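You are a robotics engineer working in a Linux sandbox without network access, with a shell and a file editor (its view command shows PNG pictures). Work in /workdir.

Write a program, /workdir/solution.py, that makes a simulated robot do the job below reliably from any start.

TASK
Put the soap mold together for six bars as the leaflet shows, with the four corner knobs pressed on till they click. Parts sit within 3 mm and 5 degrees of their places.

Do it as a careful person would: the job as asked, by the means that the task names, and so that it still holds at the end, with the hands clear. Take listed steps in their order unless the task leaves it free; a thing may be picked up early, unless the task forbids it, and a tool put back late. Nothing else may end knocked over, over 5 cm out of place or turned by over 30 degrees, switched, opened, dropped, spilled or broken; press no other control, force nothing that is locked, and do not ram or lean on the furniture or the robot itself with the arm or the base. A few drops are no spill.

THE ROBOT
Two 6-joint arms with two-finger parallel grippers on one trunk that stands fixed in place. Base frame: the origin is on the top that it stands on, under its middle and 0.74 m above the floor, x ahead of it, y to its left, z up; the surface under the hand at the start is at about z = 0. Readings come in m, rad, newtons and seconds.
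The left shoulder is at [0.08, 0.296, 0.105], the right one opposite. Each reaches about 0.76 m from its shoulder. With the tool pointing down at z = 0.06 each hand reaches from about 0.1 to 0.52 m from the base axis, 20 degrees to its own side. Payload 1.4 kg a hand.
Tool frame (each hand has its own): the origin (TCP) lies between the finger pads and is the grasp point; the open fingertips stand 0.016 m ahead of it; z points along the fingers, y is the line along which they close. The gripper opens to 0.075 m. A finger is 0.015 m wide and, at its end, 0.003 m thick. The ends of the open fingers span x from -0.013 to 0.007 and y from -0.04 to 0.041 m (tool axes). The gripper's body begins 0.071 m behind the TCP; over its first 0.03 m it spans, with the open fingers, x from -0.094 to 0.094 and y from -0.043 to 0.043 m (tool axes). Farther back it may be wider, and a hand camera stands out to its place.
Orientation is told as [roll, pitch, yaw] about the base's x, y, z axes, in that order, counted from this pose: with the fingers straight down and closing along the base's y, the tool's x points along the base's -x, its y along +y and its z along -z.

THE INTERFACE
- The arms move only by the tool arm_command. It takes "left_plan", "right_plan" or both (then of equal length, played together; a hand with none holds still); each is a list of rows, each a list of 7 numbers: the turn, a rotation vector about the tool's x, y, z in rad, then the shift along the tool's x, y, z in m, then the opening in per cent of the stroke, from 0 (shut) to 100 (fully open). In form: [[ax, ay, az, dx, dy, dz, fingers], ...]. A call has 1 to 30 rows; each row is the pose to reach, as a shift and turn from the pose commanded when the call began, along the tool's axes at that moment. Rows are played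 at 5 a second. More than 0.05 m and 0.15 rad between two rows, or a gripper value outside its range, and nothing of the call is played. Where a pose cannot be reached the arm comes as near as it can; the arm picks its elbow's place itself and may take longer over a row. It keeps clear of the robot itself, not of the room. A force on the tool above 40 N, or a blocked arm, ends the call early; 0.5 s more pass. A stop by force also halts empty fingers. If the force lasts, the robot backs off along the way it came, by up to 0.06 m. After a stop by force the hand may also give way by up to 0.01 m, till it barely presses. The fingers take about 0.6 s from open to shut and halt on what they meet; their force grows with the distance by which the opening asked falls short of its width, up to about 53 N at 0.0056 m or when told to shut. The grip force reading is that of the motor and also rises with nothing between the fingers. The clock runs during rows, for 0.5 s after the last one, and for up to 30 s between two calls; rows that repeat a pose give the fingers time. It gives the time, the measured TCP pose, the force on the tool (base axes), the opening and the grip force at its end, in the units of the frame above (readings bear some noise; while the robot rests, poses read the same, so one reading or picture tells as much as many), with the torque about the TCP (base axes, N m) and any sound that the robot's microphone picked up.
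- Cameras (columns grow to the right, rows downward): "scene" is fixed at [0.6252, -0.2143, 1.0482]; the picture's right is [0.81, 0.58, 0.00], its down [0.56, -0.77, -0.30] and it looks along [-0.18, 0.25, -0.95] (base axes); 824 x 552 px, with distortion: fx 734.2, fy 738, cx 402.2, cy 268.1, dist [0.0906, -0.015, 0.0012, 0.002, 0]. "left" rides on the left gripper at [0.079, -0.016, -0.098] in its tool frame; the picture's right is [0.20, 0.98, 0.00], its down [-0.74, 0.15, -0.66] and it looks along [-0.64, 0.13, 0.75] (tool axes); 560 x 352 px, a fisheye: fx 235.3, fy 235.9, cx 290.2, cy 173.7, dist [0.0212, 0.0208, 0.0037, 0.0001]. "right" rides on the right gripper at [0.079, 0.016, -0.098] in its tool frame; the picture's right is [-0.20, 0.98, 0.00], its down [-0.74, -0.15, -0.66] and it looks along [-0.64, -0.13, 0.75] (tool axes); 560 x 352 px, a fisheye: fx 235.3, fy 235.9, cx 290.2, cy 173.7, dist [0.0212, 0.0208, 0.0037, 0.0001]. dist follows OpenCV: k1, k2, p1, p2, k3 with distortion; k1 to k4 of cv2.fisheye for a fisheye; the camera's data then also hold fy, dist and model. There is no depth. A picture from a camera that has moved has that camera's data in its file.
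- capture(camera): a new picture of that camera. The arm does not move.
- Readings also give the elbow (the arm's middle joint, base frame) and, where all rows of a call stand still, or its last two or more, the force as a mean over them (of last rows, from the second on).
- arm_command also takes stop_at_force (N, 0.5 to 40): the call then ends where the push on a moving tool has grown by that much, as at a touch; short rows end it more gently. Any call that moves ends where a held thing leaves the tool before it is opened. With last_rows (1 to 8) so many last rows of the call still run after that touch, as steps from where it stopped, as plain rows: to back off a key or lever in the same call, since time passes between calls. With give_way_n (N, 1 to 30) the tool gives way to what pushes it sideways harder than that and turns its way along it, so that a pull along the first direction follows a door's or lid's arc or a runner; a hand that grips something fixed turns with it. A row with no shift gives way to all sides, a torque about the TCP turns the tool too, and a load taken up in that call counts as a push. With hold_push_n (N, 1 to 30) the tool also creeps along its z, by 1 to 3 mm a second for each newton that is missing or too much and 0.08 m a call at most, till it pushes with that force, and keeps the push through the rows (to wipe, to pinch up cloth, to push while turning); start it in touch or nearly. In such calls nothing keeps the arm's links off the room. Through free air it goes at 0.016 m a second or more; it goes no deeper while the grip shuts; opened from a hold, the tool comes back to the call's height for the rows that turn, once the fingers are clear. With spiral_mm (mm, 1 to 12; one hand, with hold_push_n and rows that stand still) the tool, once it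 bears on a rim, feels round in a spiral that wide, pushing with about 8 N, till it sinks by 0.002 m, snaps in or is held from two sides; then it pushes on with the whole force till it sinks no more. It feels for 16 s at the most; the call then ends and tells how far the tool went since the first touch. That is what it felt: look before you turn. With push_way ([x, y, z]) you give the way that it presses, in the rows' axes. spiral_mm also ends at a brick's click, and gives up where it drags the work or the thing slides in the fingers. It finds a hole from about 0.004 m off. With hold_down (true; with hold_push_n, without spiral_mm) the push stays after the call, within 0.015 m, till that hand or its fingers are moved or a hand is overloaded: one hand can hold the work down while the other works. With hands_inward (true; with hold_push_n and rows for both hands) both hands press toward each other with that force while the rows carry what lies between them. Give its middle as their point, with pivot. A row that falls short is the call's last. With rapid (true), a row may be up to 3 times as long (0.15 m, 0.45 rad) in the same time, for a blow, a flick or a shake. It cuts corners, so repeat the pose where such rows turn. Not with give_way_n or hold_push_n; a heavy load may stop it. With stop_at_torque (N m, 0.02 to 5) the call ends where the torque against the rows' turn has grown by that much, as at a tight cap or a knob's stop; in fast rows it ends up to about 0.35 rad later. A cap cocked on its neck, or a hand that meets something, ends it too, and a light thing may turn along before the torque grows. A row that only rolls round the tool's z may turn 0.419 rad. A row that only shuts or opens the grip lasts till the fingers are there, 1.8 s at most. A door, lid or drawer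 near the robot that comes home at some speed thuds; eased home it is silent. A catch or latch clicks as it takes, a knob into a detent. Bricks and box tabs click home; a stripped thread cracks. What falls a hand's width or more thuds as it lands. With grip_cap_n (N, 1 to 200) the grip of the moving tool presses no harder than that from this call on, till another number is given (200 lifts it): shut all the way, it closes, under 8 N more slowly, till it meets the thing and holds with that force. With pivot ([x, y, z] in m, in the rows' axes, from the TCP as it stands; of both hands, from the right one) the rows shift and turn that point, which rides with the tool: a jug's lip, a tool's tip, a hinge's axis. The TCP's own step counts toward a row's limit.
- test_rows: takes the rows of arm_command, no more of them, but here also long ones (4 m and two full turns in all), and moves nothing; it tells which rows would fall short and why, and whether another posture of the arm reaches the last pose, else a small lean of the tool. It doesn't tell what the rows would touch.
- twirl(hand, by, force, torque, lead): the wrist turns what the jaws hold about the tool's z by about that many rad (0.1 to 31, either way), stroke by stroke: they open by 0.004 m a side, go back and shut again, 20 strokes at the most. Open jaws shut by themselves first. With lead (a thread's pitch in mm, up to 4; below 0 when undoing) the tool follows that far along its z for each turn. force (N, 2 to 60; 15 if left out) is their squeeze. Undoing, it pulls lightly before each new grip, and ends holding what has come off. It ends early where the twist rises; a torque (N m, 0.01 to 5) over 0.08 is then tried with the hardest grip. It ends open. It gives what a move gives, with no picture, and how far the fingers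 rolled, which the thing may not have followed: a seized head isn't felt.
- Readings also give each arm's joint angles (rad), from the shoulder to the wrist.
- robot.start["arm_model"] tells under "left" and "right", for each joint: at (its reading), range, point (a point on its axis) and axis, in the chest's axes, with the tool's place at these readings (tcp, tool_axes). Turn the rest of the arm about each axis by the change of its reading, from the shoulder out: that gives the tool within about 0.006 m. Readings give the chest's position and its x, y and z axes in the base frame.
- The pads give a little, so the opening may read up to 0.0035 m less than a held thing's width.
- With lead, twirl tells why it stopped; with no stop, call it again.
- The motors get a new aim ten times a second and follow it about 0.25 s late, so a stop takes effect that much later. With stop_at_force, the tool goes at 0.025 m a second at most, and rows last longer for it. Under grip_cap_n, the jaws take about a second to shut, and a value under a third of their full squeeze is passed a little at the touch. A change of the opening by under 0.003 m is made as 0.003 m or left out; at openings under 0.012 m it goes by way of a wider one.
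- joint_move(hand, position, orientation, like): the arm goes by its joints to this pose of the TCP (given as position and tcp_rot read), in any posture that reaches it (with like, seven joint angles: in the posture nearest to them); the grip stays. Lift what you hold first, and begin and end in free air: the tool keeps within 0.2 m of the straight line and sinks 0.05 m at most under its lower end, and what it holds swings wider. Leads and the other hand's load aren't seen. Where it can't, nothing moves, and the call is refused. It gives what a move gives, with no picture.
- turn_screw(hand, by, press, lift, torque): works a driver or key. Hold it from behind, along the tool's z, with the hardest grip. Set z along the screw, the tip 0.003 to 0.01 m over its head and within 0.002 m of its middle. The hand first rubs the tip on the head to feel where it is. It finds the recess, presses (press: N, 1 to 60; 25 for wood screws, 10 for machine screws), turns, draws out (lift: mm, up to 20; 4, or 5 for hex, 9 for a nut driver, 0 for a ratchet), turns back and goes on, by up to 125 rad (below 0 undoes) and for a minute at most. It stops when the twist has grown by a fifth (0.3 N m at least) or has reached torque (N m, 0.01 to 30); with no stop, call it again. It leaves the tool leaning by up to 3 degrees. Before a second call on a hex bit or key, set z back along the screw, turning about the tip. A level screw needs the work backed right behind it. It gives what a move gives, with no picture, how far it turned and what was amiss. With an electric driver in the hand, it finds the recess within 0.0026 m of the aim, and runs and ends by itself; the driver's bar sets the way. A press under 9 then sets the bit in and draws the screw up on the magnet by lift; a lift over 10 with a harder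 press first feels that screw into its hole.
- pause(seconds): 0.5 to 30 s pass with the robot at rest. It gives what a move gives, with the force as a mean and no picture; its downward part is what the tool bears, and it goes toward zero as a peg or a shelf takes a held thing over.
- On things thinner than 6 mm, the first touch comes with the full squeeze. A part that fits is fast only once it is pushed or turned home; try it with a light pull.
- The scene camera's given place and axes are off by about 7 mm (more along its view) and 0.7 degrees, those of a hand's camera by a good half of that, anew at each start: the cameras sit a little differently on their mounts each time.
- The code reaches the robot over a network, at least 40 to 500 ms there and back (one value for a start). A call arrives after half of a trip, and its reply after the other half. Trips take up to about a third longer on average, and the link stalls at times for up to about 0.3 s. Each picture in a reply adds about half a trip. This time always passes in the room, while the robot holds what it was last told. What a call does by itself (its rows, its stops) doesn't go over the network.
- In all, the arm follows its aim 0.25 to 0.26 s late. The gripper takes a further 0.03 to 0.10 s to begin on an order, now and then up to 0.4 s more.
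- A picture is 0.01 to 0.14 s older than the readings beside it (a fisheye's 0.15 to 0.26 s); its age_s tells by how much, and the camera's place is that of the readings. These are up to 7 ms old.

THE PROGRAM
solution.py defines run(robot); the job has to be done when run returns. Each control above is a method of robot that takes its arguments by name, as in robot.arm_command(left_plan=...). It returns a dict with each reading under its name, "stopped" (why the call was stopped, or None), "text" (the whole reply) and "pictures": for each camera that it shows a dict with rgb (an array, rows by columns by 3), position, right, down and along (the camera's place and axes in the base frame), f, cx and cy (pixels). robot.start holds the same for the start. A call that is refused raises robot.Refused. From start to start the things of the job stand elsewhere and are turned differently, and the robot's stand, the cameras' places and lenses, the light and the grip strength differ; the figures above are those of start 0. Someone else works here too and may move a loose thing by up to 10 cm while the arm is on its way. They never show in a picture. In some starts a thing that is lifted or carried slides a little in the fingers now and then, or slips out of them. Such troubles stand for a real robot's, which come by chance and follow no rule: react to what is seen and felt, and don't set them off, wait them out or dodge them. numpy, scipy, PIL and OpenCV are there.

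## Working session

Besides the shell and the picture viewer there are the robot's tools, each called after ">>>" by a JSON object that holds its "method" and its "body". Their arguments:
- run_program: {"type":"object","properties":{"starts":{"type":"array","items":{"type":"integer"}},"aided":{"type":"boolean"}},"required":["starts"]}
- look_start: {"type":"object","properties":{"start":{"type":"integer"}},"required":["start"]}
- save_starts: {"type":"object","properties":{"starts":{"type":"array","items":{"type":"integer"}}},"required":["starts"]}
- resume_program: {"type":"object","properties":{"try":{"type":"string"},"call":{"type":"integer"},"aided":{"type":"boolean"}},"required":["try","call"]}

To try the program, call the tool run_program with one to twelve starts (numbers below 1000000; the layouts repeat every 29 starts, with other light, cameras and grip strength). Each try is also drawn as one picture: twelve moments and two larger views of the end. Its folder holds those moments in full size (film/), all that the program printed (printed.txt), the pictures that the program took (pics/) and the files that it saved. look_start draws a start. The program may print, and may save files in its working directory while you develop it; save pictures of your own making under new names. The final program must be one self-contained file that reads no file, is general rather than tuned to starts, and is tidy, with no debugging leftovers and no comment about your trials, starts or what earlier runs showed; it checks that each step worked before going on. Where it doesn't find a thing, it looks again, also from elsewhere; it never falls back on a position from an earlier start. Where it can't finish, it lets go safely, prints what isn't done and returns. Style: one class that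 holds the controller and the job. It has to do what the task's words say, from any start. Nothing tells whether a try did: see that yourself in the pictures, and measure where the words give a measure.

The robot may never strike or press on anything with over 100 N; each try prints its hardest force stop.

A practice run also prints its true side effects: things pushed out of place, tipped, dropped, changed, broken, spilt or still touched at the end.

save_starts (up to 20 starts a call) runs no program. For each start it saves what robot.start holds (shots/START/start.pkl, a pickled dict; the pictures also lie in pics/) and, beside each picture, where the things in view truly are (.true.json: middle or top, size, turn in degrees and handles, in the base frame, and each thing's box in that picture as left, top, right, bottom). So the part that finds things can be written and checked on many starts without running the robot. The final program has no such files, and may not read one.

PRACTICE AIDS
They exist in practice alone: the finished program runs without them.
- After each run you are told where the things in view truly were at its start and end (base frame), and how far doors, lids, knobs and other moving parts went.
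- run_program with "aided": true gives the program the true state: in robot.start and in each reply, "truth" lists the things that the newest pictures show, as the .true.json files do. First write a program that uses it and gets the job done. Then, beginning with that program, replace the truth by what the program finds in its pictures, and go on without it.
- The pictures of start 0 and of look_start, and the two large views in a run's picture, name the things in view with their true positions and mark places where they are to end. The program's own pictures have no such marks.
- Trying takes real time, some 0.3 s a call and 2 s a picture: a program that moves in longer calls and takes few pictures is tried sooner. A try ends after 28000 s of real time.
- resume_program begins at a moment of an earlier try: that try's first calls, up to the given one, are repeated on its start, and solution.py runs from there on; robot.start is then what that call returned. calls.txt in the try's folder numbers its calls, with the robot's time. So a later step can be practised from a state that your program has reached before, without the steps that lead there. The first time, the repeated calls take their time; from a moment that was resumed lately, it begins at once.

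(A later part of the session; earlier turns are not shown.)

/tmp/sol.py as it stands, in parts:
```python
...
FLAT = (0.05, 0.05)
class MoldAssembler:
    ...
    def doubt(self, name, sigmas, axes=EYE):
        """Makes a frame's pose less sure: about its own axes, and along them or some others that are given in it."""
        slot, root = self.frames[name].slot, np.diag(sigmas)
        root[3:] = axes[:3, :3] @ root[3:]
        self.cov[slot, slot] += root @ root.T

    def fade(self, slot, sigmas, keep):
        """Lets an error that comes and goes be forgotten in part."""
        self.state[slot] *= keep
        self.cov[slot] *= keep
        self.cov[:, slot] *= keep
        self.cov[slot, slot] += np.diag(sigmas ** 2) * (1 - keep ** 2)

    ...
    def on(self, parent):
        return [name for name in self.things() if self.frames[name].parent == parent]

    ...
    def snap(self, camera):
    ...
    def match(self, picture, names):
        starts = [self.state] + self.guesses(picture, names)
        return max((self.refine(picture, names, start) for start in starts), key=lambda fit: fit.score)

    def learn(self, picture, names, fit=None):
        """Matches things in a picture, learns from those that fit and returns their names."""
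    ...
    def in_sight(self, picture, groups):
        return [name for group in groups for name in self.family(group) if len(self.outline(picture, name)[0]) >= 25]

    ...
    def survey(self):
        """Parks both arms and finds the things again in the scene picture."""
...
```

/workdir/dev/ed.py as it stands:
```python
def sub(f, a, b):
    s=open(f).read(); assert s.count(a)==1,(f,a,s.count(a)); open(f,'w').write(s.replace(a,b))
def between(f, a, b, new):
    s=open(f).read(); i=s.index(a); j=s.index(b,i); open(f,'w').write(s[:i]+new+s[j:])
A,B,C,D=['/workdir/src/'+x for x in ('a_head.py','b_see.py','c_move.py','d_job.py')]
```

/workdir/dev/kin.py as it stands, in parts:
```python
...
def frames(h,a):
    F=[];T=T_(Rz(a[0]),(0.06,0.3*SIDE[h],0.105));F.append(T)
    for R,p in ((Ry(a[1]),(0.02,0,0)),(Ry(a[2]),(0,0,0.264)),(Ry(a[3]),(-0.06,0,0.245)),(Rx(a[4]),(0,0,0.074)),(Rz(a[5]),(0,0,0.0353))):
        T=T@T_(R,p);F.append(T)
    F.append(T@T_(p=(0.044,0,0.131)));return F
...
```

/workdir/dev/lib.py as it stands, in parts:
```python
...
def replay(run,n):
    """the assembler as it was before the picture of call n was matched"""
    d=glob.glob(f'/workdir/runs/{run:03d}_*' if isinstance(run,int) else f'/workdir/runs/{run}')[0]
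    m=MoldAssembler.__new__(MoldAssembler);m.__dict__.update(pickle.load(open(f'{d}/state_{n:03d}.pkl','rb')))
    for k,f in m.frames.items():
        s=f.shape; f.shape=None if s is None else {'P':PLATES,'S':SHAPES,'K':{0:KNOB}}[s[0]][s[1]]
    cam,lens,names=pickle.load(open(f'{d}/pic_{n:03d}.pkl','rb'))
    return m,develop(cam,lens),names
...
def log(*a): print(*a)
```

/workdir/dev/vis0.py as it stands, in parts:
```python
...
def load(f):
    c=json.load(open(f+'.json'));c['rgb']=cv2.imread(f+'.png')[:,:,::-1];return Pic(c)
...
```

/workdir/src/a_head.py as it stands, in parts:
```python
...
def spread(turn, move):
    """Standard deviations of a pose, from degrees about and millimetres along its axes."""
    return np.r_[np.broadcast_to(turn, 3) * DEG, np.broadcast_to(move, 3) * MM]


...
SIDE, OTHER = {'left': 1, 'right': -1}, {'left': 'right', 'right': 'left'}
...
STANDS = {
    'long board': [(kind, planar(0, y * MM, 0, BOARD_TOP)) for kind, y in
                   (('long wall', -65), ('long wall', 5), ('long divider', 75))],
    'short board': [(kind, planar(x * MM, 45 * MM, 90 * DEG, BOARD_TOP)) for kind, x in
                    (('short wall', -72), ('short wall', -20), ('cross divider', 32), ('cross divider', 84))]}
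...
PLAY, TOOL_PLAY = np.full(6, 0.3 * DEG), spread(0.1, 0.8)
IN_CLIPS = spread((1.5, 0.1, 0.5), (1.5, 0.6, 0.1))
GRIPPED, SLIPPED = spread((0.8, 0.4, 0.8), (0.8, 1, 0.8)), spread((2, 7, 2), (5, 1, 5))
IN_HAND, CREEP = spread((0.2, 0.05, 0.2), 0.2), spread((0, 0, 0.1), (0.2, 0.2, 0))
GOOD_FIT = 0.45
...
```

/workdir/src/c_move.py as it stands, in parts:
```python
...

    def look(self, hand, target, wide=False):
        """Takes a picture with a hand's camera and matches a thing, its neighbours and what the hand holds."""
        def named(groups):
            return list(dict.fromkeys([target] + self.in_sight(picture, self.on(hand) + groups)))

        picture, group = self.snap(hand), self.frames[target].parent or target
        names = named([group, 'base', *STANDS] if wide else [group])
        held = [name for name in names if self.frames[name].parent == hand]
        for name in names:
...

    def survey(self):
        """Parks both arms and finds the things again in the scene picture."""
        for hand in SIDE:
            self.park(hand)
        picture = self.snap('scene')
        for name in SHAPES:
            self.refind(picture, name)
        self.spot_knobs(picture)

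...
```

```bash
cd /workdir/dev; export OMP_NUM_THREADS=1 OPENBLAS_NUM_THREADS=1; cp -r ../src /tmp/src_017; python3 - <<'EOF'
from ed import *
# ---- looking
between(C,"    def look(","    def survey(",'''    def check_grip(self, picture, name):
        """Finds how a held part sits in the fingers: as it did, or after a small or a large slide."""
        cov, trials = self.cov, []
        for sigmas, handicap in ((IN_HAND, 0), (SLIPPED, 4), (SLID, 5)):
            self.cov = cov.copy()
            self.doubt(name, sigmas)
            fit = self.match(picture, [name])
            trials.append((fit.score - handicap, self.cov, fit))
        if max(trial[0] for trial in trials) > trials[0][0]: log('     slip', [round(trial[0], 1) for trial in trials], (max(trials, key=lambda trial: trial[0])[2].state[self.frames[name].slot] / spread(1, 1)).round(1))
        _, self.cov, fit = max(trials, key=lambda trial: trial[0])
        if not self.learn(picture, [name], fit):
            raise RuntimeError(f'the {name} is not in the fingers as expected')

    def look(self, hand, target, wide=False):
        """Takes a picture with a hand's camera and matches what the hand holds, a thing and its neighbours."""
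        def named(groups):
            return list(dict.fromkeys([target] + self.in_sight(picture, groups)))

        picture, group = self.snap(hand), self.frames[target].parent or target
        for name in self.on(hand):
            self.check_grip(picture, name)
        names = named([group, 'base', *STANDS] if wide else [group])
        for name in names:
            self.doubt(name, CREEP)
        fit = self.match(picture, names)
        if fit.quality[target] < GOOD_FIT:
            self.doubt(group, spread(FLAT + (4,), (12, 12, 0)))
            self.doubt(target, 2 * IN_CLIPS)
            self.fade(self.plays[hand], 2 * PLAY, 0.5)
            names = named([group, 'base', *STANDS])
            fit = self.match(picture, names)
        if fit.quality[target] < GOOD_FIT:
            raise RuntimeError(f'the {target} is not where it was expected')
        self.learn(picture, names, fit)
        return picture

''')
sub(A,"""GRIPPED, SLIPPED = spread((0.8, 0.4, 0.8), (0.8, 1, 0.8)), spread((2, 7, 2), (5, 1, 5))
""","""GRIPPED = spread((0.8, 0.4, 0.8), (0.8, 1, 0.8))
SLIPPED, SLID = spread((2, 5, 2), (4, 1, 4)), spread((1, 12, 1), (12, 0.5, 15))
""")
EOF
cat > r6.py <<'EOF'
from lib import *
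import lib
for run in sys.argv[1:]:
    o=[]
    for f in sorted(glob.glob(f'/workdir/runs/{run}/state_*.pkl')):
        n=int(f[-7:-4]);s=pickle.load(open(f,'rb'))
        held=[k for k,fr in s['frames'].items() if fr.parent in SIDE and fr.shape is not None]
        if not held: continue
        m,pic,names=replay(run,n)
        if pic.camera!=m.frames[held[0]].parent+' camera': continue
        if run=='017_start28' and n>240: break
        said=[];lib.log=lambda *a:said.append(a)
        before=m.state[m.frames[held[0]].slot].copy();t=time.time()
        try: m.check_grip(pic,held[0])
        except RuntimeError as e: said.append(str(e))
        o.append(time.time()-t)
        if said: print(run,n,held[0],(before/spread(1,1)).round(1),*said[0][1:],said[1:],flush=True)
    print(run,len(o),'looks',np.mean(o))
EOF
(python3 r6.py 017_start28 017_start0 017_start12 017_start19 017_start9 > /tmp/c1.txt &  python3 r6.py 017_start3 017_start13 017_start22 017_start25 017_start27 > /tmp/c2.txt; wait); cat /tmp/c1.txt /tmp/c2.txt
```

```text
017_start28 106 long wall 0 [0. 0. 0. 0. 0. 0.] [np.float64(19.9), np.float64(23.3), np.float64(22.4)] [ 0.2  0.1 -0.2 -0.3 -0.3 -4. ] []
017_start28 125 long wall 0 [ 0.2  0.3 -0.2 -0.3 -0.3 -4.2] h e   l o n g   w a l l   0   i s   n o t   i n   t h e   f i n g e r s   a s   e x p e c t e d []
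017_start28 188 short wall 1 [-0.2 -0.1  0.2 -0.7  0.9 -0.9] h e   s h o r t   w a l l   1   i s   n o t   i n   t h e   f i n g e r s   a s   e x p e c t e d []
017_start28 209 long divider 2 [0. 0. 0. 0. 0. 0.] [np.float64(1.1), np.float64(3.6), np.float64(21.0)] [  0.1   6.   -0.4  -7.8  -0.5 -24.9] []
017_start28 217 long divider 2 [0. 0. 0. 0. 0. 0.] [np.float64(1.9), np.float64(6.3), np.float64(-4.9)] [ 2.7 -7.7  0.1 -1.9  1.1 -1.4] []
017_start28 230 long divider 2 [ 3.  -8.7  0.  -1.5  1.   0.4] [np.float64(11.0), np.float64(12.0), np.float64(6.3)] [ 2.9 -8.  -0.7 -0.5  0.1 -2.8] []
017_start28 234 long divider 2 [ 3.  -8.9 -0.2 -0.5  0.9 -1.1] [np.float64(14.1), np.float64(15.1), np.float64(18.7)] [  0.5   3.1  -0.2  -4.7   0.2 -23.4] []
017_start28 238 long divider 2 [ 2.6 -8.2  0.1 -0.8  1.  -3.6] [np.float64(16.3), np.float64(15.8), np.float64(16.8)] [ -0.3   2.8  -0.1  -4.4  -0.2 -23.1] []
017_start28 25 looks 0.3473007583618164
017_start0 115 short wall 0 [0. 0. 0. 0. 0. 0.] [np.float64(13.0), np.float64(13.2), np.float64(12.6)] [ 0.4  1.  -0.6  1.7  0.2  1.4] []
017_start0 130 short wall 0 [ 0.4  1.  -0.6  1.7  0.3  1.5] h e   s h o r t   w a l l   0   i s   n o t   i n   t h e   f i n g e r s   a s   e x p e c t e d []
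017_start0 27 looks 0.4018220548276548
017_start12 82 long wall 1 [ 0.   0.3  0.1 -0.2 -0.4  0.7] h e   l o n g   w a l l   1   i s   n o t   i n   t h e   f i n g e r s   a s   e x p e c t e d []
017_start12 21 looks 0.360671497526623
017_start19 110 long wall 1 [-0.1  0.2 -0.2  0.2 -0.7  0.4] h e   l o n g   w a l l   1   i s   n o t   i n   t h e   f i n g e r s   a s   e x p e c t e d []
017_start19 130 long wall 0 [0. 0. 0. 0. 0. 0.] [np.float64(21.1), np.float64(22.3), np.float64(22.2)] [-0.1  3.  -0.1 -1.5 -0.7 -1. ] []
017_start19 147 long wall 0 [-0.1  3.3 -0.1 -1.4 -0.8 -1.3] h e   l o n g   w a l l   0   i s   n o t   i n   t h e   f i n g e r s   a s   e x p e c t e d []
017_start19 151 long wall 0 [-0.1  3.3 -0.1 -1.4 -0.8 -1.3] h e   l o n g   w a l l   0   i s   n o t   i n   t h e   f i n g e r s   a s   e x p e c t e d []
017_start19 233 short wall 1 [ 0.1  0.3 -0.1 -0.5  0.5  0.3] h e   s h o r t   w a l l   1   i s   n o t   i n   t h e   f i n g e r s   a s   e x p e c t e d []
017_start19 323 cross divider 3 [0. 0. 0. 0. 0. 0.] [np.float64(17.0), np.float64(17.2), np.float64(16.2)] [ 0.3  4.4 -0.3 -3.1  0.4 -2.7] []
017_start19 40 looks 0.3583486258983612
017_start9 82 long wall 1 [ 0.1  0.4 -0.3 -0.5 -0.2  1.1] h e   l o n g   w a l l   1   i s   n o t   i n   t h e   f i n g e r s   a s   e x p e c t e d []
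017_start9 119 long wall 0 [-0.1  0.3 -0.3  0.1 -0.4  1.5] h e   l o n g   w a l l   0   i s   n o t   i n   t h e   f i n g e r s   a s   e x p e c t e d []
017_start9 156 short wall 0 [-0.1  0.4  0.  -0.1  0.8  1.4] h e   s h o r t   w a l l   0   i s   n o t   i n   t h e   f i n g e r s   a s   e x p e c t e d []
017_start9 159 short wall 0 [-0.1  0.4  0.1 -0.1  0.8  1.4] h e   s h o r t   w a l l   0   i s   n o t   i n   t h e   f i n g e r s   a s   e x p e c t e d []
017_start9 283 cross divider 3 [0. 0. 0. 0. 0. 0.] [np.float64(15.0), np.float64(16.0), np.float64(15.4)] [ 0.   4.2  0.1 -2.3  0.6 -2.6] []
017_start9 456 knob 3 [0. 0. 0. 0. 0. 0.] [np.float64(23.3), np.float64(23.5), np.float64(21.6)] [-2.7  1.2 -0.  -1.  -0.2  3.1] []
017_start9 36 looks 0.3237740198771159
017_start3 29 looks 0.37246987737458326
017_start13 35 long divider 2 [0. 0. 0. 0. 0. 0.] [np.float64(9.6), np.float64(8.4), np.float64(10.1)] [-0.9 -1.2  1.1 -2.2 -0.4  2.9] []
017_start13 39 long divider 2 [-1.1  0.1  1.1 -0.3 -0.2  0.3] [np.float64(9.3), np.float64(7.6), np.float64(10.0)] [-1.2 -2.5  1.4 -4.3 -0.3  5.7] []
017_start13 79 long wall 1 [-0.2  0.5  0.1  0.2 -0.7  1.4] h e   l o n g   w a l l   1   i s   n o t   i n   t h e   f i n g e r s   a s   e x p e c t e d []
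017_start13 29 looks 0.3901180809941785
017_start22 336 knob 1 [0. 0. 0. 0. 0. 0.] [np.float64(23.7), np.float64(23.7), np.float64(23.1)] [-0.3  1.8 -0.4 -0.1 -1.   1.8] []
017_start22 369 knob 0 [-0.2  0.2 -0.   0.1 -0.6  0.4] [np.float64(22.1), np.float64(22.7), np.float64(21.2)] [-0.5  2.1  0.1 -0.2 -1.6  1.1] []
017_start22 24 looks 0.39990214506785077
017_start25 16 looks 0.3525291830301285
017_start27 257 cross divider 3 [0. 0. 0. 0. 0. 0.] [np.float64(16.2), np.float64(17.9), np.float64(17.6)] [ 0.3  5.1 -0.2 -2.1  0.1  0.6] []
017_start27 260 cross divider 3 [-0.7  0.1  0.   0.2 -0.1  0.1] [np.float64(15.2), np.float64(16.9), np.float64(16.2)] [ 0.2  4.9 -0.1 -2.2  0.3  0.9] []
017_start27 26 looks 0.3555211012180035
```

```bash
cd /workdir; wc -l src/*.py; cat src/a_head.py
```

```text
  501 src/a_head.py
  380 src/b_see.py
  246 src/c_move.py
  633 src/d_job.py
    4 src/e_tail.py
 1764 total
"""Puts the six-bar soap mold together: long walls, short walls, long divider, cross dividers, corner knobs.

Everything the cameras see is matched edge by edge against a model of the parts. One Kalman filter holds the poses
of the things together with the errors of the arms and cameras, so each look also calibrates the arm that took it.
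"""
from itertools import product
from types import SimpleNamespace as Data

import cv2
import numpy as np
from numpy.linalg import inv, norm
from scipy.spatial.transform import Rotation

MM, DEG = 1e-3, np.pi / 180
X, Y, Z = 0, 1, 2
EYE = np.eye(4)
SIGNS = (-1, 1)


def mesh(*ranges):
    """All combinations of the values, one a row."""
    return np.array(list(product(*ranges)), float)


def piecewise(function, rows, size=400):
    """Applies a function to many rows a few at a time, which spares memory."""
    return np.concatenate([function(rows[first:first + size]) for first in range(0, max(len(rows), 1), size)])


# ---------------------------------------------------------------- poses (all of these also take stacks of poses)

def shift(x=0., y=0., z=0.):
    place = np.stack(np.broadcast_arrays(x, y, z), -1)
    pose = np.tile(EYE, place.shape[:-1] + (1, 1))
    pose[..., :3, 3] = place
    return pose


def spin(axis, angle):
    pose = np.tile(EYE, np.shape(angle) + (1, 1))
    i, j = (axis + 1) % 3, (axis + 2) % 3
    pose[..., i, i] = pose[..., j, j] = np.cos(angle)
    pose[..., j, i] = np.sin(angle)
    pose[..., i, j] = -pose[..., j, i]
    return pose


def planar(x, y, yaw, z=0.):
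    return shift(x, y, z) @ spin(Z, yaw)


def from_vector(vector):
    """The pose that a rotation vector followed by a position stands for."""
    pose = shift(*np.moveaxis(vector[..., 3:], -1, 0))
    pose[..., :3, :3] = Rotation.from_rotvec(vector[..., :3]).as_matrix()
    return pose


def to_vector(pose):
    return np.concatenate([Rotation.from_matrix(pose[..., :3, :3]).as_rotvec(), pose[..., :3, 3]], -1)


def carry(pose, points):
    return points @ pose[..., :3, :3].swapaxes(-1, -2) + pose[..., None, :3, 3]


def yaw_of(pose):
    return np.arctan2(pose[..., 1, 0], pose[..., 0, 0])


def level(pose):
    return planar(*pose[:2, 3], yaw_of(pose))


def wrap(angle, period=2 * np.pi):
    return (angle + period / 2) % period - period / 2


def between(start, end, share):
    """Poses on the straight way from start to end."""
    return start @ from_vector(np.multiply.outer(share, to_vector(inv(start) @ end)))


def spread(turn, move):
    """Standard deviations of a pose, from degrees about and millimetres along its axes."""
    return np.r_[np.broadcast_to(turn, 3) * DEG, np.broadcast_to(move, 3) * MM]


# ---------------------------------------------------------------- the arms

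SIDE, OTHER = {'left': 1, 'right': -1}, {'left': 'right', 'right': 'left'}
FEET = np.array([(0.06, 0.3, 0), (0.06, -0.3, 0), (0, 0, 0)])
BODY = [(FEET[2] + [0.015, 0, 0], FEET[2] + [-0.13, 0, 0.6], 0.048)] + [rod for foot in FEET[:2] for rod in (
    (foot, foot + [0, 0, 0.106], 0.068), (foot + [0, -0.073, 0.031], foot + [0, 0.073, 0.031], 0.05))]
DOWN = np.diag([-1., 1., -1., 1.])
AXES = [Z, Y, Y, Y, X, Z]
LINKS = [shift(0.02), shift(z=0.264), shift(-0.06, 0, 0.245), shift(z=0.074), shift(z=0.0353), shift(0.044, 0, 0.131)]
LOWEST = np.array([-2.57, -1.53, 0.33, -1.53, -1.53, -2.05])
HIGHEST = np.array([2.57, 2.05, 3.05, 1.53, 1.53, 2.05])
STIFFNESS = np.array([80, 80, 80, 10, 10, 10])


def root_of(hand):
    return np.array([0.06, 0.3 * SIDE[hand], 0.105])


def pointing(yaw, tilt):
    """The tool turned to a heading and tipped that far forward from straight down."""
    return spin(Z, yaw) @ spin(Y, -np.asarray(tilt)) @ DOWN


def arm_frames(hand, joints):
    """The frames of the six joints and of the tool."""
    pose, frames = shift(*root_of(hand)), []
    for index, (axis, link) in enumerate(zip(AXES, LINKS)):
        frames.append(pose @ spin(axis, joints[..., index]))
        pose = frames[-1] @ link
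    return np.stack(frames + [pose], -3)


def joints_for(hand, pose):
    """Elbow-up joint angles for a tool pose; out of reach, those of the stretched arm."""
    wrist = pose[..., :3, 3] - 0.1663 * pose[..., :3, Z] - 0.044 * pose[..., :3, X] - root_of(hand)
    heading = np.arctan2(wrist[..., Y], wrist[..., X])
    turn = spin(Z, -heading) @ pose
    pitch = np.arctan2(turn[..., 0, 2], turn[..., 2, 2]) % (2 * np.pi)
    out = np.hypot(wrist[..., X], wrist[..., Y]) - 0.02 - 0.074 * np.sin(pitch)
    up = wrist[..., Z] - 0.074 * np.cos(pitch)
    upper, fore = 0.264, np.hypot(0.245, 0.06)
    bend = np.arccos(np.clip((out ** 2 + up ** 2 - upper ** 2 - fore ** 2) / (2 * upper * fore), -1, 1))
    shoulder = np.arctan2(out, up) - np.arctan2(fore * np.sin(bend), upper + fore * np.cos(bend))
    elbow = bend + np.arctan2(0.06, 0.245)
    return np.stack([heading, shoulder, elbow, pitch - shoulder - elbow, -np.arcsin(np.clip(turn[..., 1, 2], -1, 1)),
                     np.arctan2(turn[..., 1, 0], turn[..., 1, 1])], -1)


def windup(hand, joints, point, force):
    """How far the soft joints have to be commanded beyond their place to push with a force at a point."""
    links = arm_frames(hand, joints)
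    return np.cross(links[range(6), :3, AXES], point - links[:6, :3, 3]) @ force / STIFFNESS


def slack(joints):
    """How far the tightest joint is from its limit; the elbow counts half, as it straightens fast."""
    return np.minimum((joints - LOWEST) * [1, 1, 0.5, 1, 1, 1], HIGHEST - joints).min(-1)


def gripper_boxes(gap):
    """The fingers, slice by slice, and the gripper's body, in the tool frame."""
    slices = ((16, 6, -6, 3), (6, -6, -16, 6), (-6, -18, -26, 11), (-18, -30, -36, 17), (-30, -44, -48, 24),
              (-44, -60, -54, 25))
    fingers = [(far, 8, side * gap / MM / 2, side * (gap / MM / 2 + thick), back, front)
               for front, back, far, thick in slices for side in SIGNS]
    return as_boxes(fingers + [(-94, 7, -45, 45, -100, -60)])


def arm_balls(hand, joints, gap):
    """Balls that cover an arm: their middles and radii, the fingers' first."""
    fingers = [(x, side * (gap / MM / 2 + y), z, radius) for side in SIGNS for x, y, z, radius in
               ((2, 1, 12, 4), (-4, 2, 2, 5), (3, 2, 2, 5), (-12, 4, -10, 7), (1, 4, -10, 7), (-22, 7, -24, 10),
                (-2, 7, -24, 10), (-34, 12, -44, 15), (-8, 12, -44, 15))]
    body = [(x, y, -84, 28) for x in (-72, -20) for y in (-24, 24)]
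    camera = [(81, -16 * SIDE[hand], -101, 22), (45, -10 * SIDE[hand], -105, 14), (-44, 0, -128, 40)]
    links = {6: fingers + body + camera, 4: [(0, 0, 0, 42)], 3: [(0, 0, 0, 42)],
             2: [(0, 0, 0, 50), (-55, 0, 60, 42), (-60, 0, 120, 36), (-60, 0, 180, 36)],
             1: [(0, 0, 130, 42), (0, 0, 195, 42)]}
    frames = arm_frames(hand, joints)
    middles = [carry(frames[..., link, :, :], np.array(balls)[:, :3] * MM) for link, balls in links.items()]
    return np.concatenate(middles, -2), np.array([ball[3] for balls in links.values() for ball in balls]) * MM


# ---------------------------------------------------------------- shapes (dimensions in millimetres)

def as_boxes(rows):
    """Rows of (x, x, y, y, z, z) as pairs of lowest and highest corners in metres."""
    return np.sort(np.array(rows, float).reshape(-1, 3, 2), 2).swapaxes(1, 2) * MM


def along_lines(lines, step=MM):
    """Points along line segments, with the step from each to the next."""
    points, steps = [], []
    for start, end in lines:
        count = max(1, round(norm(end - start) / step))
        points.append(start + np.outer((np.arange(count) + 0.5) / count, end - start))
        steps.append(np.tile((end - start) / count, (count, 1)))
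    return np.concatenate(points), np.concatenate(steps)


def solid(rows, plain=()):
    """A union of boxes with points on its edges. The plain boxes only hide and obstruct."""
    boxes, unit, lines = as_boxes(rows), np.eye(3, dtype=bool), []
    for (low, high), axis in product(boxes, range(3)):
        for pick in product((False, True), repeat=2):
            start = np.where(np.insert(pick, axis, False), high, low)
            lines.append((start, np.where(unit[axis], high, start)))
    points, steps = along_lines(lines)
    across = np.roll(steps > 0, 1, 1), np.roll(steps > 0, 2, 1)
    filled = 0
    for a, b in product(SIGNS, SIGNS):
        probe = (points + 0.1 * MM * (a * across[0] + b * across[1]))[:, None]
        filled = filled + ((probe > boxes[:, 0]) & (probe < boxes[:, 1])).all(2).any(1)
    edge = filled % 2 == 1
    return Data(points=points[edge], steps=steps[edge], boxes=as_boxes(list(rows) + list(plain)), kind='solid')


def wireframe(lines, rows=()):
    points, steps = along_lines(np.array(lines, float).reshape(-1, 2, 3) * MM)
    return Data(points=points, steps=steps, boxes=as_boxes(rows), kind='wire')


def plate(thickness, *bands):
    """An upright plate along x, standing on z = 0, from bands (x, x, z, z) that are mirrored about its middle."""
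    shape = solid([(side * x0, side * x1, -thickness / 2, thickness / 2, z0, z1)
                   for x0, x1, z0, z1 in bands for side in SIGNS])
    shape.thickness, shape.half = thickness * MM, shape.boxes[..., X].max()
    return shape


def base_shape():
    rows, pins = [(-110, 110, -76, 76, 3, 22)], []
    post = [(-6, 10, -6, 10)] + [fin for s in SIGNS for fin in ((-14, -6, 3.9 * s, 7.1 * s), (3.9 * s, 7.1 * s, -14, -6))]
    for a, b in product(SIGNS, SIGNS):
        rows += [(a * (90 + x0), a * (90 + x1), b * (56 + y0), b * (56 + y1), 22, 72.5) for x0, x1, y0, y1 in post]
        pins.append((a * 87, a * 93, b * 53, b * 59, 72.5, 83))
    return solid(rows, pins)


def leaflet_shape():
    """The leaflet's easel: the outline of its printed face, and steps that enclose it."""
    corners = [(-210, -90, 3), (210, -90, 3), (210, 55, 262), (-210, 55, 262)]
    steps = [(-210, 210, -97 + 147 * z / 265, 97, z, z + 26.5) for z in np.arange(10) * 26.5]
    return wireframe([corners[i - 1] + corners[i] for i in range(4)], steps)


def finger_shape(hand):
    """The outline of the open fingers as their own camera sees it."""
    lines = np.array([(-0.3, 37, 15.4, -51.3, 39.2, -48.8), (7.6, 40.8, 9, 7.3, 45.4, -15.2),
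                      (7.8, 45.4, -15.4, 7.7, 61.5, -53.9), (-1.9, -34.5, 11.6, -42.1, -36.4, -34.4),
                      (8.8, -37.8, 7.9, 8.1, -42.2, -12.6), (8.8, -41, -12.6, 8.6, -55.4, -46.6),
                      (7.4, -57.9, -47, 7.8, -57.9, -67.1), (6.5, -14.1, -63.7, 5.7, -2.7, -63.5),
                      (-0.9, 0.6, -70.2, -0.9, 28.7, -70.2), (9.7, 36.7, 9.1, 9.6, 39.3, 9.5),
                      (9.3, -37.6, 9.7, 8.9, -34.5, 10.3)])
    return wireframe(lines * np.tile([1, -SIDE[hand], 1], 2))


FLOOR, POST_TOP, PIN_TOP, BOARD_TOP = 22 * MM, 72.5 * MM, 83 * MM, 10 * MM
KNOB_RADIUS, KNOB_HALF = 14.5 * MM, 8.5 * MM
POSTS = np.array([(a * 90 * MM, b * 56 * MM, POST_TOP) for a, b in product(SIGNS, SIGNS)])
KNOB = Data(boxes=as_boxes([(-13.5, 13.5, -7, 7, -8.5, 8.5), (-7, 7, -13.5, 13.5, -8.5, 8.5),
                            (-11, 11, -11, 11, -8.5, 8.5)]), kind='knob', thickness=2 * KNOB_RADIUS)
KNOBS = [f'knob {index}' for index in range(4)]
PLATES = {
    'long wall': plate(6, (0, 83, 0, 35.7), (0, 26.35, 35.7, 50), (31.65, 83, 35.7, 50)),
    'short wall': plate(6, (0, 49, 0, 35.7), (2.65, 49, 35.7, 50)),
    'long divider': plate(4, (0, 86.3, 0, 24.6), (0, 26.4, 24.6, 50), (31.6, 86.3, 24.6, 50), (86.3, 93, 36.3, 50)),
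    'cross divider': plate(4, (2.65, 52.15, 0, 25.8), (0, 52.15, 25.8, 50), (52.15, 59, 36.3, 50), (0, 16.8, 50, 70))}
STANDS = {
    'long board': [(kind, planar(0, y * MM, 0, BOARD_TOP)) for kind, y in
                   (('long wall', -65), ('long wall', 5), ('long divider', 75))],
    'short board': [(kind, planar(x * MM, 45 * MM, 90 * DEG, BOARD_TOP)) for kind, x in
                    (('short wall', -72), ('short wall', -20), ('cross divider', 32), ('cross divider', 84))]}
SEATS = {
    'long wall': [planar(0, side * 56 * MM, 0, FLOOR) for side in SIGNS],
    'short wall': [planar(side * 90 * MM, 0, 90 * DEG, FLOOR) for side in SIGNS],
    'long divider': [planar(0, 0, 0, FLOOR)],
    'cross divider': [planar(side * 29 * MM, 0, 90 * DEG, FLOOR) for side in SIGNS],
    'knob': [shift(*post + [0, 0, KNOB_HALF]) for post in POSTS]}


def board_shape(name):
    """A parts board with the clips that its plates stand in."""
    rows = [(-115, 115, -120, 120, 0, 10)]
    for (kind, stand), a, b in product(STANDS[name], SIGNS, SIGNS):
        half = PLATES[kind].thickness / MM / 2
        clip = np.array([(a * 27.4, b * (half + 1.4), 0), (a * 42.6, b * (half + 7.2), 14)])
        rows.append((carry(stand, clip * MM) / MM).T.round(3).ravel())
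    return solid(rows)


def knob_outline(eye):
    """Points on the edges of a knob that is seen from the eye, with their steps."""
    angles = np.linspace(0, 2 * np.pi, 90, endpoint=False)
    outward = np.c_[np.cos(angles), np.sin(angles), 0 * angles]
    radius, half = KNOB_RADIUS - 0.3 * MM, KNOB_HALF - 0.4 * MM  # its rims are rounded
    near = outward @ eye > radius
    points, steps = [], []
    for side in SIGNS:
        rim = outward[near | (side * eye[Z] > half)]
        points.append(radius * rim + [0, 0, side * half])
        steps.append(np.cross([0, 0, MM], rim))
    for flank in radius * outward[near != np.roll(near, 1)]:
        more = along_lines([(flank - [0, 0, half], flank + [0, 0, half])])
        points.append(more[0])
        steps.append(more[1])
    return np.concatenate(points), np.concatenate(steps)


def knob_height(tilt):
    """How high a knob's middle is over what it rests on."""
    return KNOB_RADIUS * abs(np.sin(tilt)) + KNOB_HALF * abs(np.cos(tilt))


def hidden(points, eye, boxes, skin=0.2 * MM):
    """Which of the points the boxes hide from the eye."""
    def crossed(ends, boxes):
        ray = (eye - ends)[:, None] + 1e-12
        a, b = (boxes[:, 0] + skin - ends[:, None]) / ray, (boxes[:, 1] - skin - ends[:, None]) / ray
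        enter, leave = np.minimum(a, b).max(2), np.maximum(a, b).min(2)
        return ((enter < leave) & (leave > 0) & (enter < 1)).any(1)

    suspect = crossed(points, np.array([[boxes[:, 0].min(0), boxes[:, 1].max(0)]]))
    suspect[suspect] = crossed(points[suspect], boxes)
    return suspect


def distance_to(boxes, points):
    """Signed distance from each point to the nearest box."""
    beyond = np.maximum(boxes[:, 0] - points[..., None, :], points[..., None, :] - boxes[:, 1])
    return (norm(np.maximum(beyond, 0), axis=-1) + np.minimum(beyond.max(-1), 0)).min(-1)


def distance_to_rod(points, start, end):
    share = np.clip((points - start) @ (end - start) / norm(end - start) ** 2, 0, 1)
    return norm(points - start - share[..., None] * (end - start), axis=-1)


# ---------------------------------------------------------------- pictures

def camera_pose(shot):
    pose = shift(*shot['position'])
    pose[:3, :3] = Rotation.from_matrix(np.c_[shot['right'], shot['down'], shot['along']]).as_matrix()
    return pose


def develop(camera, shot):
    """A picture with its lens data and a smoothed copy in which dark and bright edges weigh more alike."""
    rgb = np.asarray(shot['rgb'], np.float32)
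    return Data(camera=camera, lens=shot, rgb=rgb, size=np.array(rgb.shape[1::-1]), gaps=None, odds={},
                smooth=cv2.GaussianBlur(rgb, (0, 0), 0.7))


def project(picture, points):
    """Pixels of points that are given in the camera's frame."""
    lens = picture.lens
    k = lens['dist']
    x, y, z = np.moveaxis(points, -1, 0)
    if lens['model'] == 'fisheye':
        radius = np.hypot(x, y) + 1e-9
        angle = np.arctan2(radius, z)
        square = np.minimum(angle * angle, 2.5)
        scale = angle * (1 + square * (k[0] + square * (k[1] + square * (k[2] + square * k[3])))) / radius
        u, v = x * scale, y * scale
    else:
        x, y = x / np.maximum(z, 1e-3), y / np.maximum(z, 1e-3)
        square = np.minimum(x * x + y * y, 1.5)
        scale = 1 + square * (k[0] + square * (k[1] + square * k[4]))
        u = x * scale + 2 * k[2] * x * y + k[3] * (square + 2 * x * x)
        v = y * scale + k[2] * (square + 2 * y * y) + 2 * k[3] * x * y
    return np.stack([lens['f'] * u + lens['cx'], lens['fy'] * v + lens['cy']], -1)


def in_view(picture, pixels):
    inside = ((pixels > 2) & (pixels < picture.size - 3)).all(-1)
    if picture.lens['model'] == 'fisheye':
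        inside &= norm(pixels - [picture.lens['cx'], picture.lens['cy']], axis=-1) < 1.15 * picture.lens['f']
    return inside


def sample(image, pixels, how=cv2.INTER_LINEAR):
    return cv2.remap(image, pixels.astype(np.float32), None, how, borderMode=cv2.BORDER_REPLICATE)


def nearest_edges(picture, pixels, normals, reach):
    """For each pixel, how far along its normal the best edge lies, and how clear that edge is (0 to 1)."""
    offsets = np.arange(-reach - 1, reach + 1.01, 0.5)
    line = pixels[:, None] + offsets[:, None] * normals[:, None]
    tangent = normals[:, None, ::-1] * [1, -1]
    profile = sum(sample(picture.smooth, line + side * tangent, cv2.INTER_CUBIC) for side in (-1, 0, 1)) / 3
    slope = np.sqrt(((profile[:, 2:] - profile[:, :-2]) ** 2).mean(2))
    before, peak, after, offsets = slope[:, :-2], slope[:, 1:-1], slope[:, 2:], offsets[2:-2]
    merit = np.where((peak > before) & (peak >= after), np.sqrt(peak), 0) * np.exp(-(offsets / reach) ** 2 / 0.72)
    best = np.arange(len(pixels)), merit.argmax(1)
    fine = 0.25 * (before - after)[best] / np.minimum((before - 2 * peak + after)[best], -1e-6)
    clear = np.clip((peak[best] - 1) / 5, 0, 1) * (merit[best] > 0)
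    return offsets[best[1]] + np.clip(fine, -0.5, 0.5), clear


def edge_gaps(picture):
    """For eight directions of the normal, each pixel's distance to the next edge of about that direction."""
    if picture.gaps is None:
        image = cv2.GaussianBlur(picture.smooth, (0, 0), 0.8)
        dx, dy = cv2.Sobel(image, -1, 1, 0), cv2.Sobel(image, -1, 0, 1)
        edges = cv2.Canny(dx.astype(np.int16), dy.astype(np.int16), 14, 32, L2gradient=True) > 0
        angle = np.arctan2(2 * (dx * dy).sum(2), (dx * dx - dy * dy).sum(2)) / 2
        picture.gaps = np.stack([
            cv2.distanceTransform(np.uint8(~edges | (abs(wrap(angle - k * np.pi / 8, np.pi)) > 0.36)), cv2.DIST_L2, 3)
            for k in range(8)])
    return picture.gaps


def edge_odds(picture, blur):
    """How much nearer than usual each pixel is to an edge of each direction."""
    if blur not in picture.odds:
        near = np.exp(-0.5 * (np.minimum(edge_gaps(picture), 50) / blur) ** 2)
        picture.odds[blur] = np.float16(near - 0.7 * np.stack([cv2.blur(layer, (41, 41)) for layer in near]))
    return picture.odds[blur]


def colour_cues(rgb, table):
    """Per pixel, how much it looks like the boards' wood, the walls' green, white plastic or print, and its darkness."""
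    red, green, blue = np.moveaxis(np.float32(rgb / table), -1, 0) + 0.05
    grey = np.minimum(green, 1.15 * blue)
    paper = cv2.morphologyEx(grey, cv2.MORPH_CLOSE, np.ones((9, 9)))
    return {'wood': np.clip(np.minimum(red - blue, 4 * (red - green) + 0.2) / red / 0.4, 0, 1),
            'green': np.clip((green - np.maximum(red, blue)) / green / 0.12, 0, 1),
            'white': np.clip(np.log(np.minimum(red, grey)), -0.1, 0.5),
            'print': np.clip((paper - grey) / paper / 0.15 - 0.3, 0, 1) * np.clip((paper - 0.95) / 0.15, 0, 1),
            'dark': -np.log(np.maximum(red, np.maximum(green, blue)))}


def rim_pattern(cue, height, half_x, half_y, width=0.015):
    """Patches (cue, height, x, y, half sizes, weight) that favour a rectangle which has the cue and ends there."""
    return [patch for side, out in product(SIGNS, SIGNS) for patch in (
        (cue, height, side * (half_x + out * width / 2), 0, width / 2, half_y, -out / 4),
        (cue, height, 0, side * (half_y + out * width / 2), half_x, width / 2, -out / 4))]


def board_pattern(name):
    walls = [(stand[:2, 3], abs(stand[:2, X]) * PLATES[kind].half + 0.006) for kind, stand in STANDS[name]
             if 'wall' in kind]
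    return rim_pattern('wood', BOARD_TOP, 0.115, 0.12) + [('green', 0.045, *at, *half, 0.3) for at, half in walls]


PATTERNS = {
    'base': rim_pattern('white', FLOOR, 0.11, 0.076) + [('print', FLOOR, 0, 0, 0.12, 0.09, -0.5)],
    'long board': board_pattern('long board'),
    'short board': board_pattern('short board'),
    'leaflet': [('white', 0, 0, -0.09 - out * 0.01, 0.21, 0.01, -out) for out in SIGNS]
    + [('print', 0, 0, -0.135, 0.21, 0.04, -3)]
    + [patch for z in (0.03, 0.06, 0.09, 0.15, 0.2) for patch in (
        ('print', z, 0, 0.555 * z - 0.097, 0.2, 0.016, 1), ('print', z, -0.24, 0.555 * z - 0.097, 0.025, 0.016, -0.2),
        ('print', z, 0.24, 0.555 * z - 0.097, 0.025, 0.016, -0.2))]}
SHAPES = {'base': base_shape(), 'long board': board_shape('long board'), 'short board': board_shape('short board'),
          'leaflet': leaflet_shape()}
PLAY, TOOL_PLAY = np.full(6, 0.3 * DEG), spread(0.1, 0.8)
IN_CLIPS = spread((1.5, 0.1, 0.5), (1.5, 0.6, 0.1))
GRIPPED = spread((0.8, 0.4, 0.8), (0.8, 1, 0.8))
SLIPPED, SLID = spread((2, 5, 2), (4, 1, 4)), spread((1, 12, 1), (12, 0.5, 15))
IN_HAND, CREEP = spread((0.2, 0.05, 0.2), 0.2), spread((0, 0, 0.1), (0.2, 0.2, 0))
GOOD_FIT = 0.45

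# ---------------------------------------------------------------- grips

TILTS = np.arange(25, 56, 5) * DEG
GRIP_AT = {'long wall': -0.048, 'short wall': -0.016, 'long divider': -0.05, 'cross divider': -0.03}
HALF_TURNS = spin(Z, np.array([0, np.pi]))
HOVER = 0.075
COMFORT = 0.2
PRESS_TILTS = np.arange(10, 36, 5) * DEG
KNOB_TILTS = np.arange(-35, 46, 5) * DEG
HEADINGS = np.arange(0, 360, 15) * DEG
KNOB_GAP = 0.046
SPARE = 0.026
LEAN = 11 * DEG
FETCH_ZONE = as_boxes([(-115, 190, -110, 110, 0, 10), (-115, 115, -120, 120, 0, 10)])
SHELF = 0.6


def plate_grips(kind):
    """Tool poses in a plate's frame, by end and tilt. From there the hand camera sees along the plate."""
    return HALF_TURNS[:, None] @ shift(GRIP_AT[kind], 0, 0.042) @ pointing(0, TILTS)


def heading_to(hand, places):
    away = places - root_of(hand)
    return np.arctan2(away[..., Y], away[..., X])


def pinching(places, headings, tilts, depth=3 * MM):
    """Tool poses that have the middle of a knob that deep between the fingertips."""
    return shift(*np.moveaxis(places, -1, 0)) @ pointing(headings, tilts) @ shift(-2 * MM, 0, depth - 16 * MM)


def rim_of(name):
    """Points round the foot of the base or of a board."""
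    low, high = SHAPES[name].boxes[0]
    corners = np.array([(low[X], low[Y]), (high[X], low[Y]), (high[X], high[Y]), (low[X], high[Y])])
    corners = np.c_[corners, np.full(4, 0.008)]
    return np.r_[corners, along_lines(zip(corners, np.roll(corners, 1, 0)), 0.025)[0]]


def towed(base, post, moves, swing=1.1, steps=8):
    """Where the base slides, step by step, while a post is moved straight: by (x, y, sense of the grip's twist)."""
    grip, yaw, poses = carry(base, post[None])[:, :2], np.full(len(moves), yaw_of(base)), []
    step = moves[:, :2] / steps
    for _ in range(steps):
        lever = spin(Z, yaw)[:, :2, :2] @ post[:2]
        trail = (lever[:, X] * step[:, Y] - lever[:, Y] * step[:, X]) / (0.13 ** 2 + post[:2] @ post[:2])
        yaw, grip = yaw + swing * (trail + 1.4 * moves[:, 2] * norm(step, axis=1)), grip + step
        poses.append(planar(*grip.T, yaw) @ shift(-post[X], -post[Y]))
    return np.stack(poses, 1)
```

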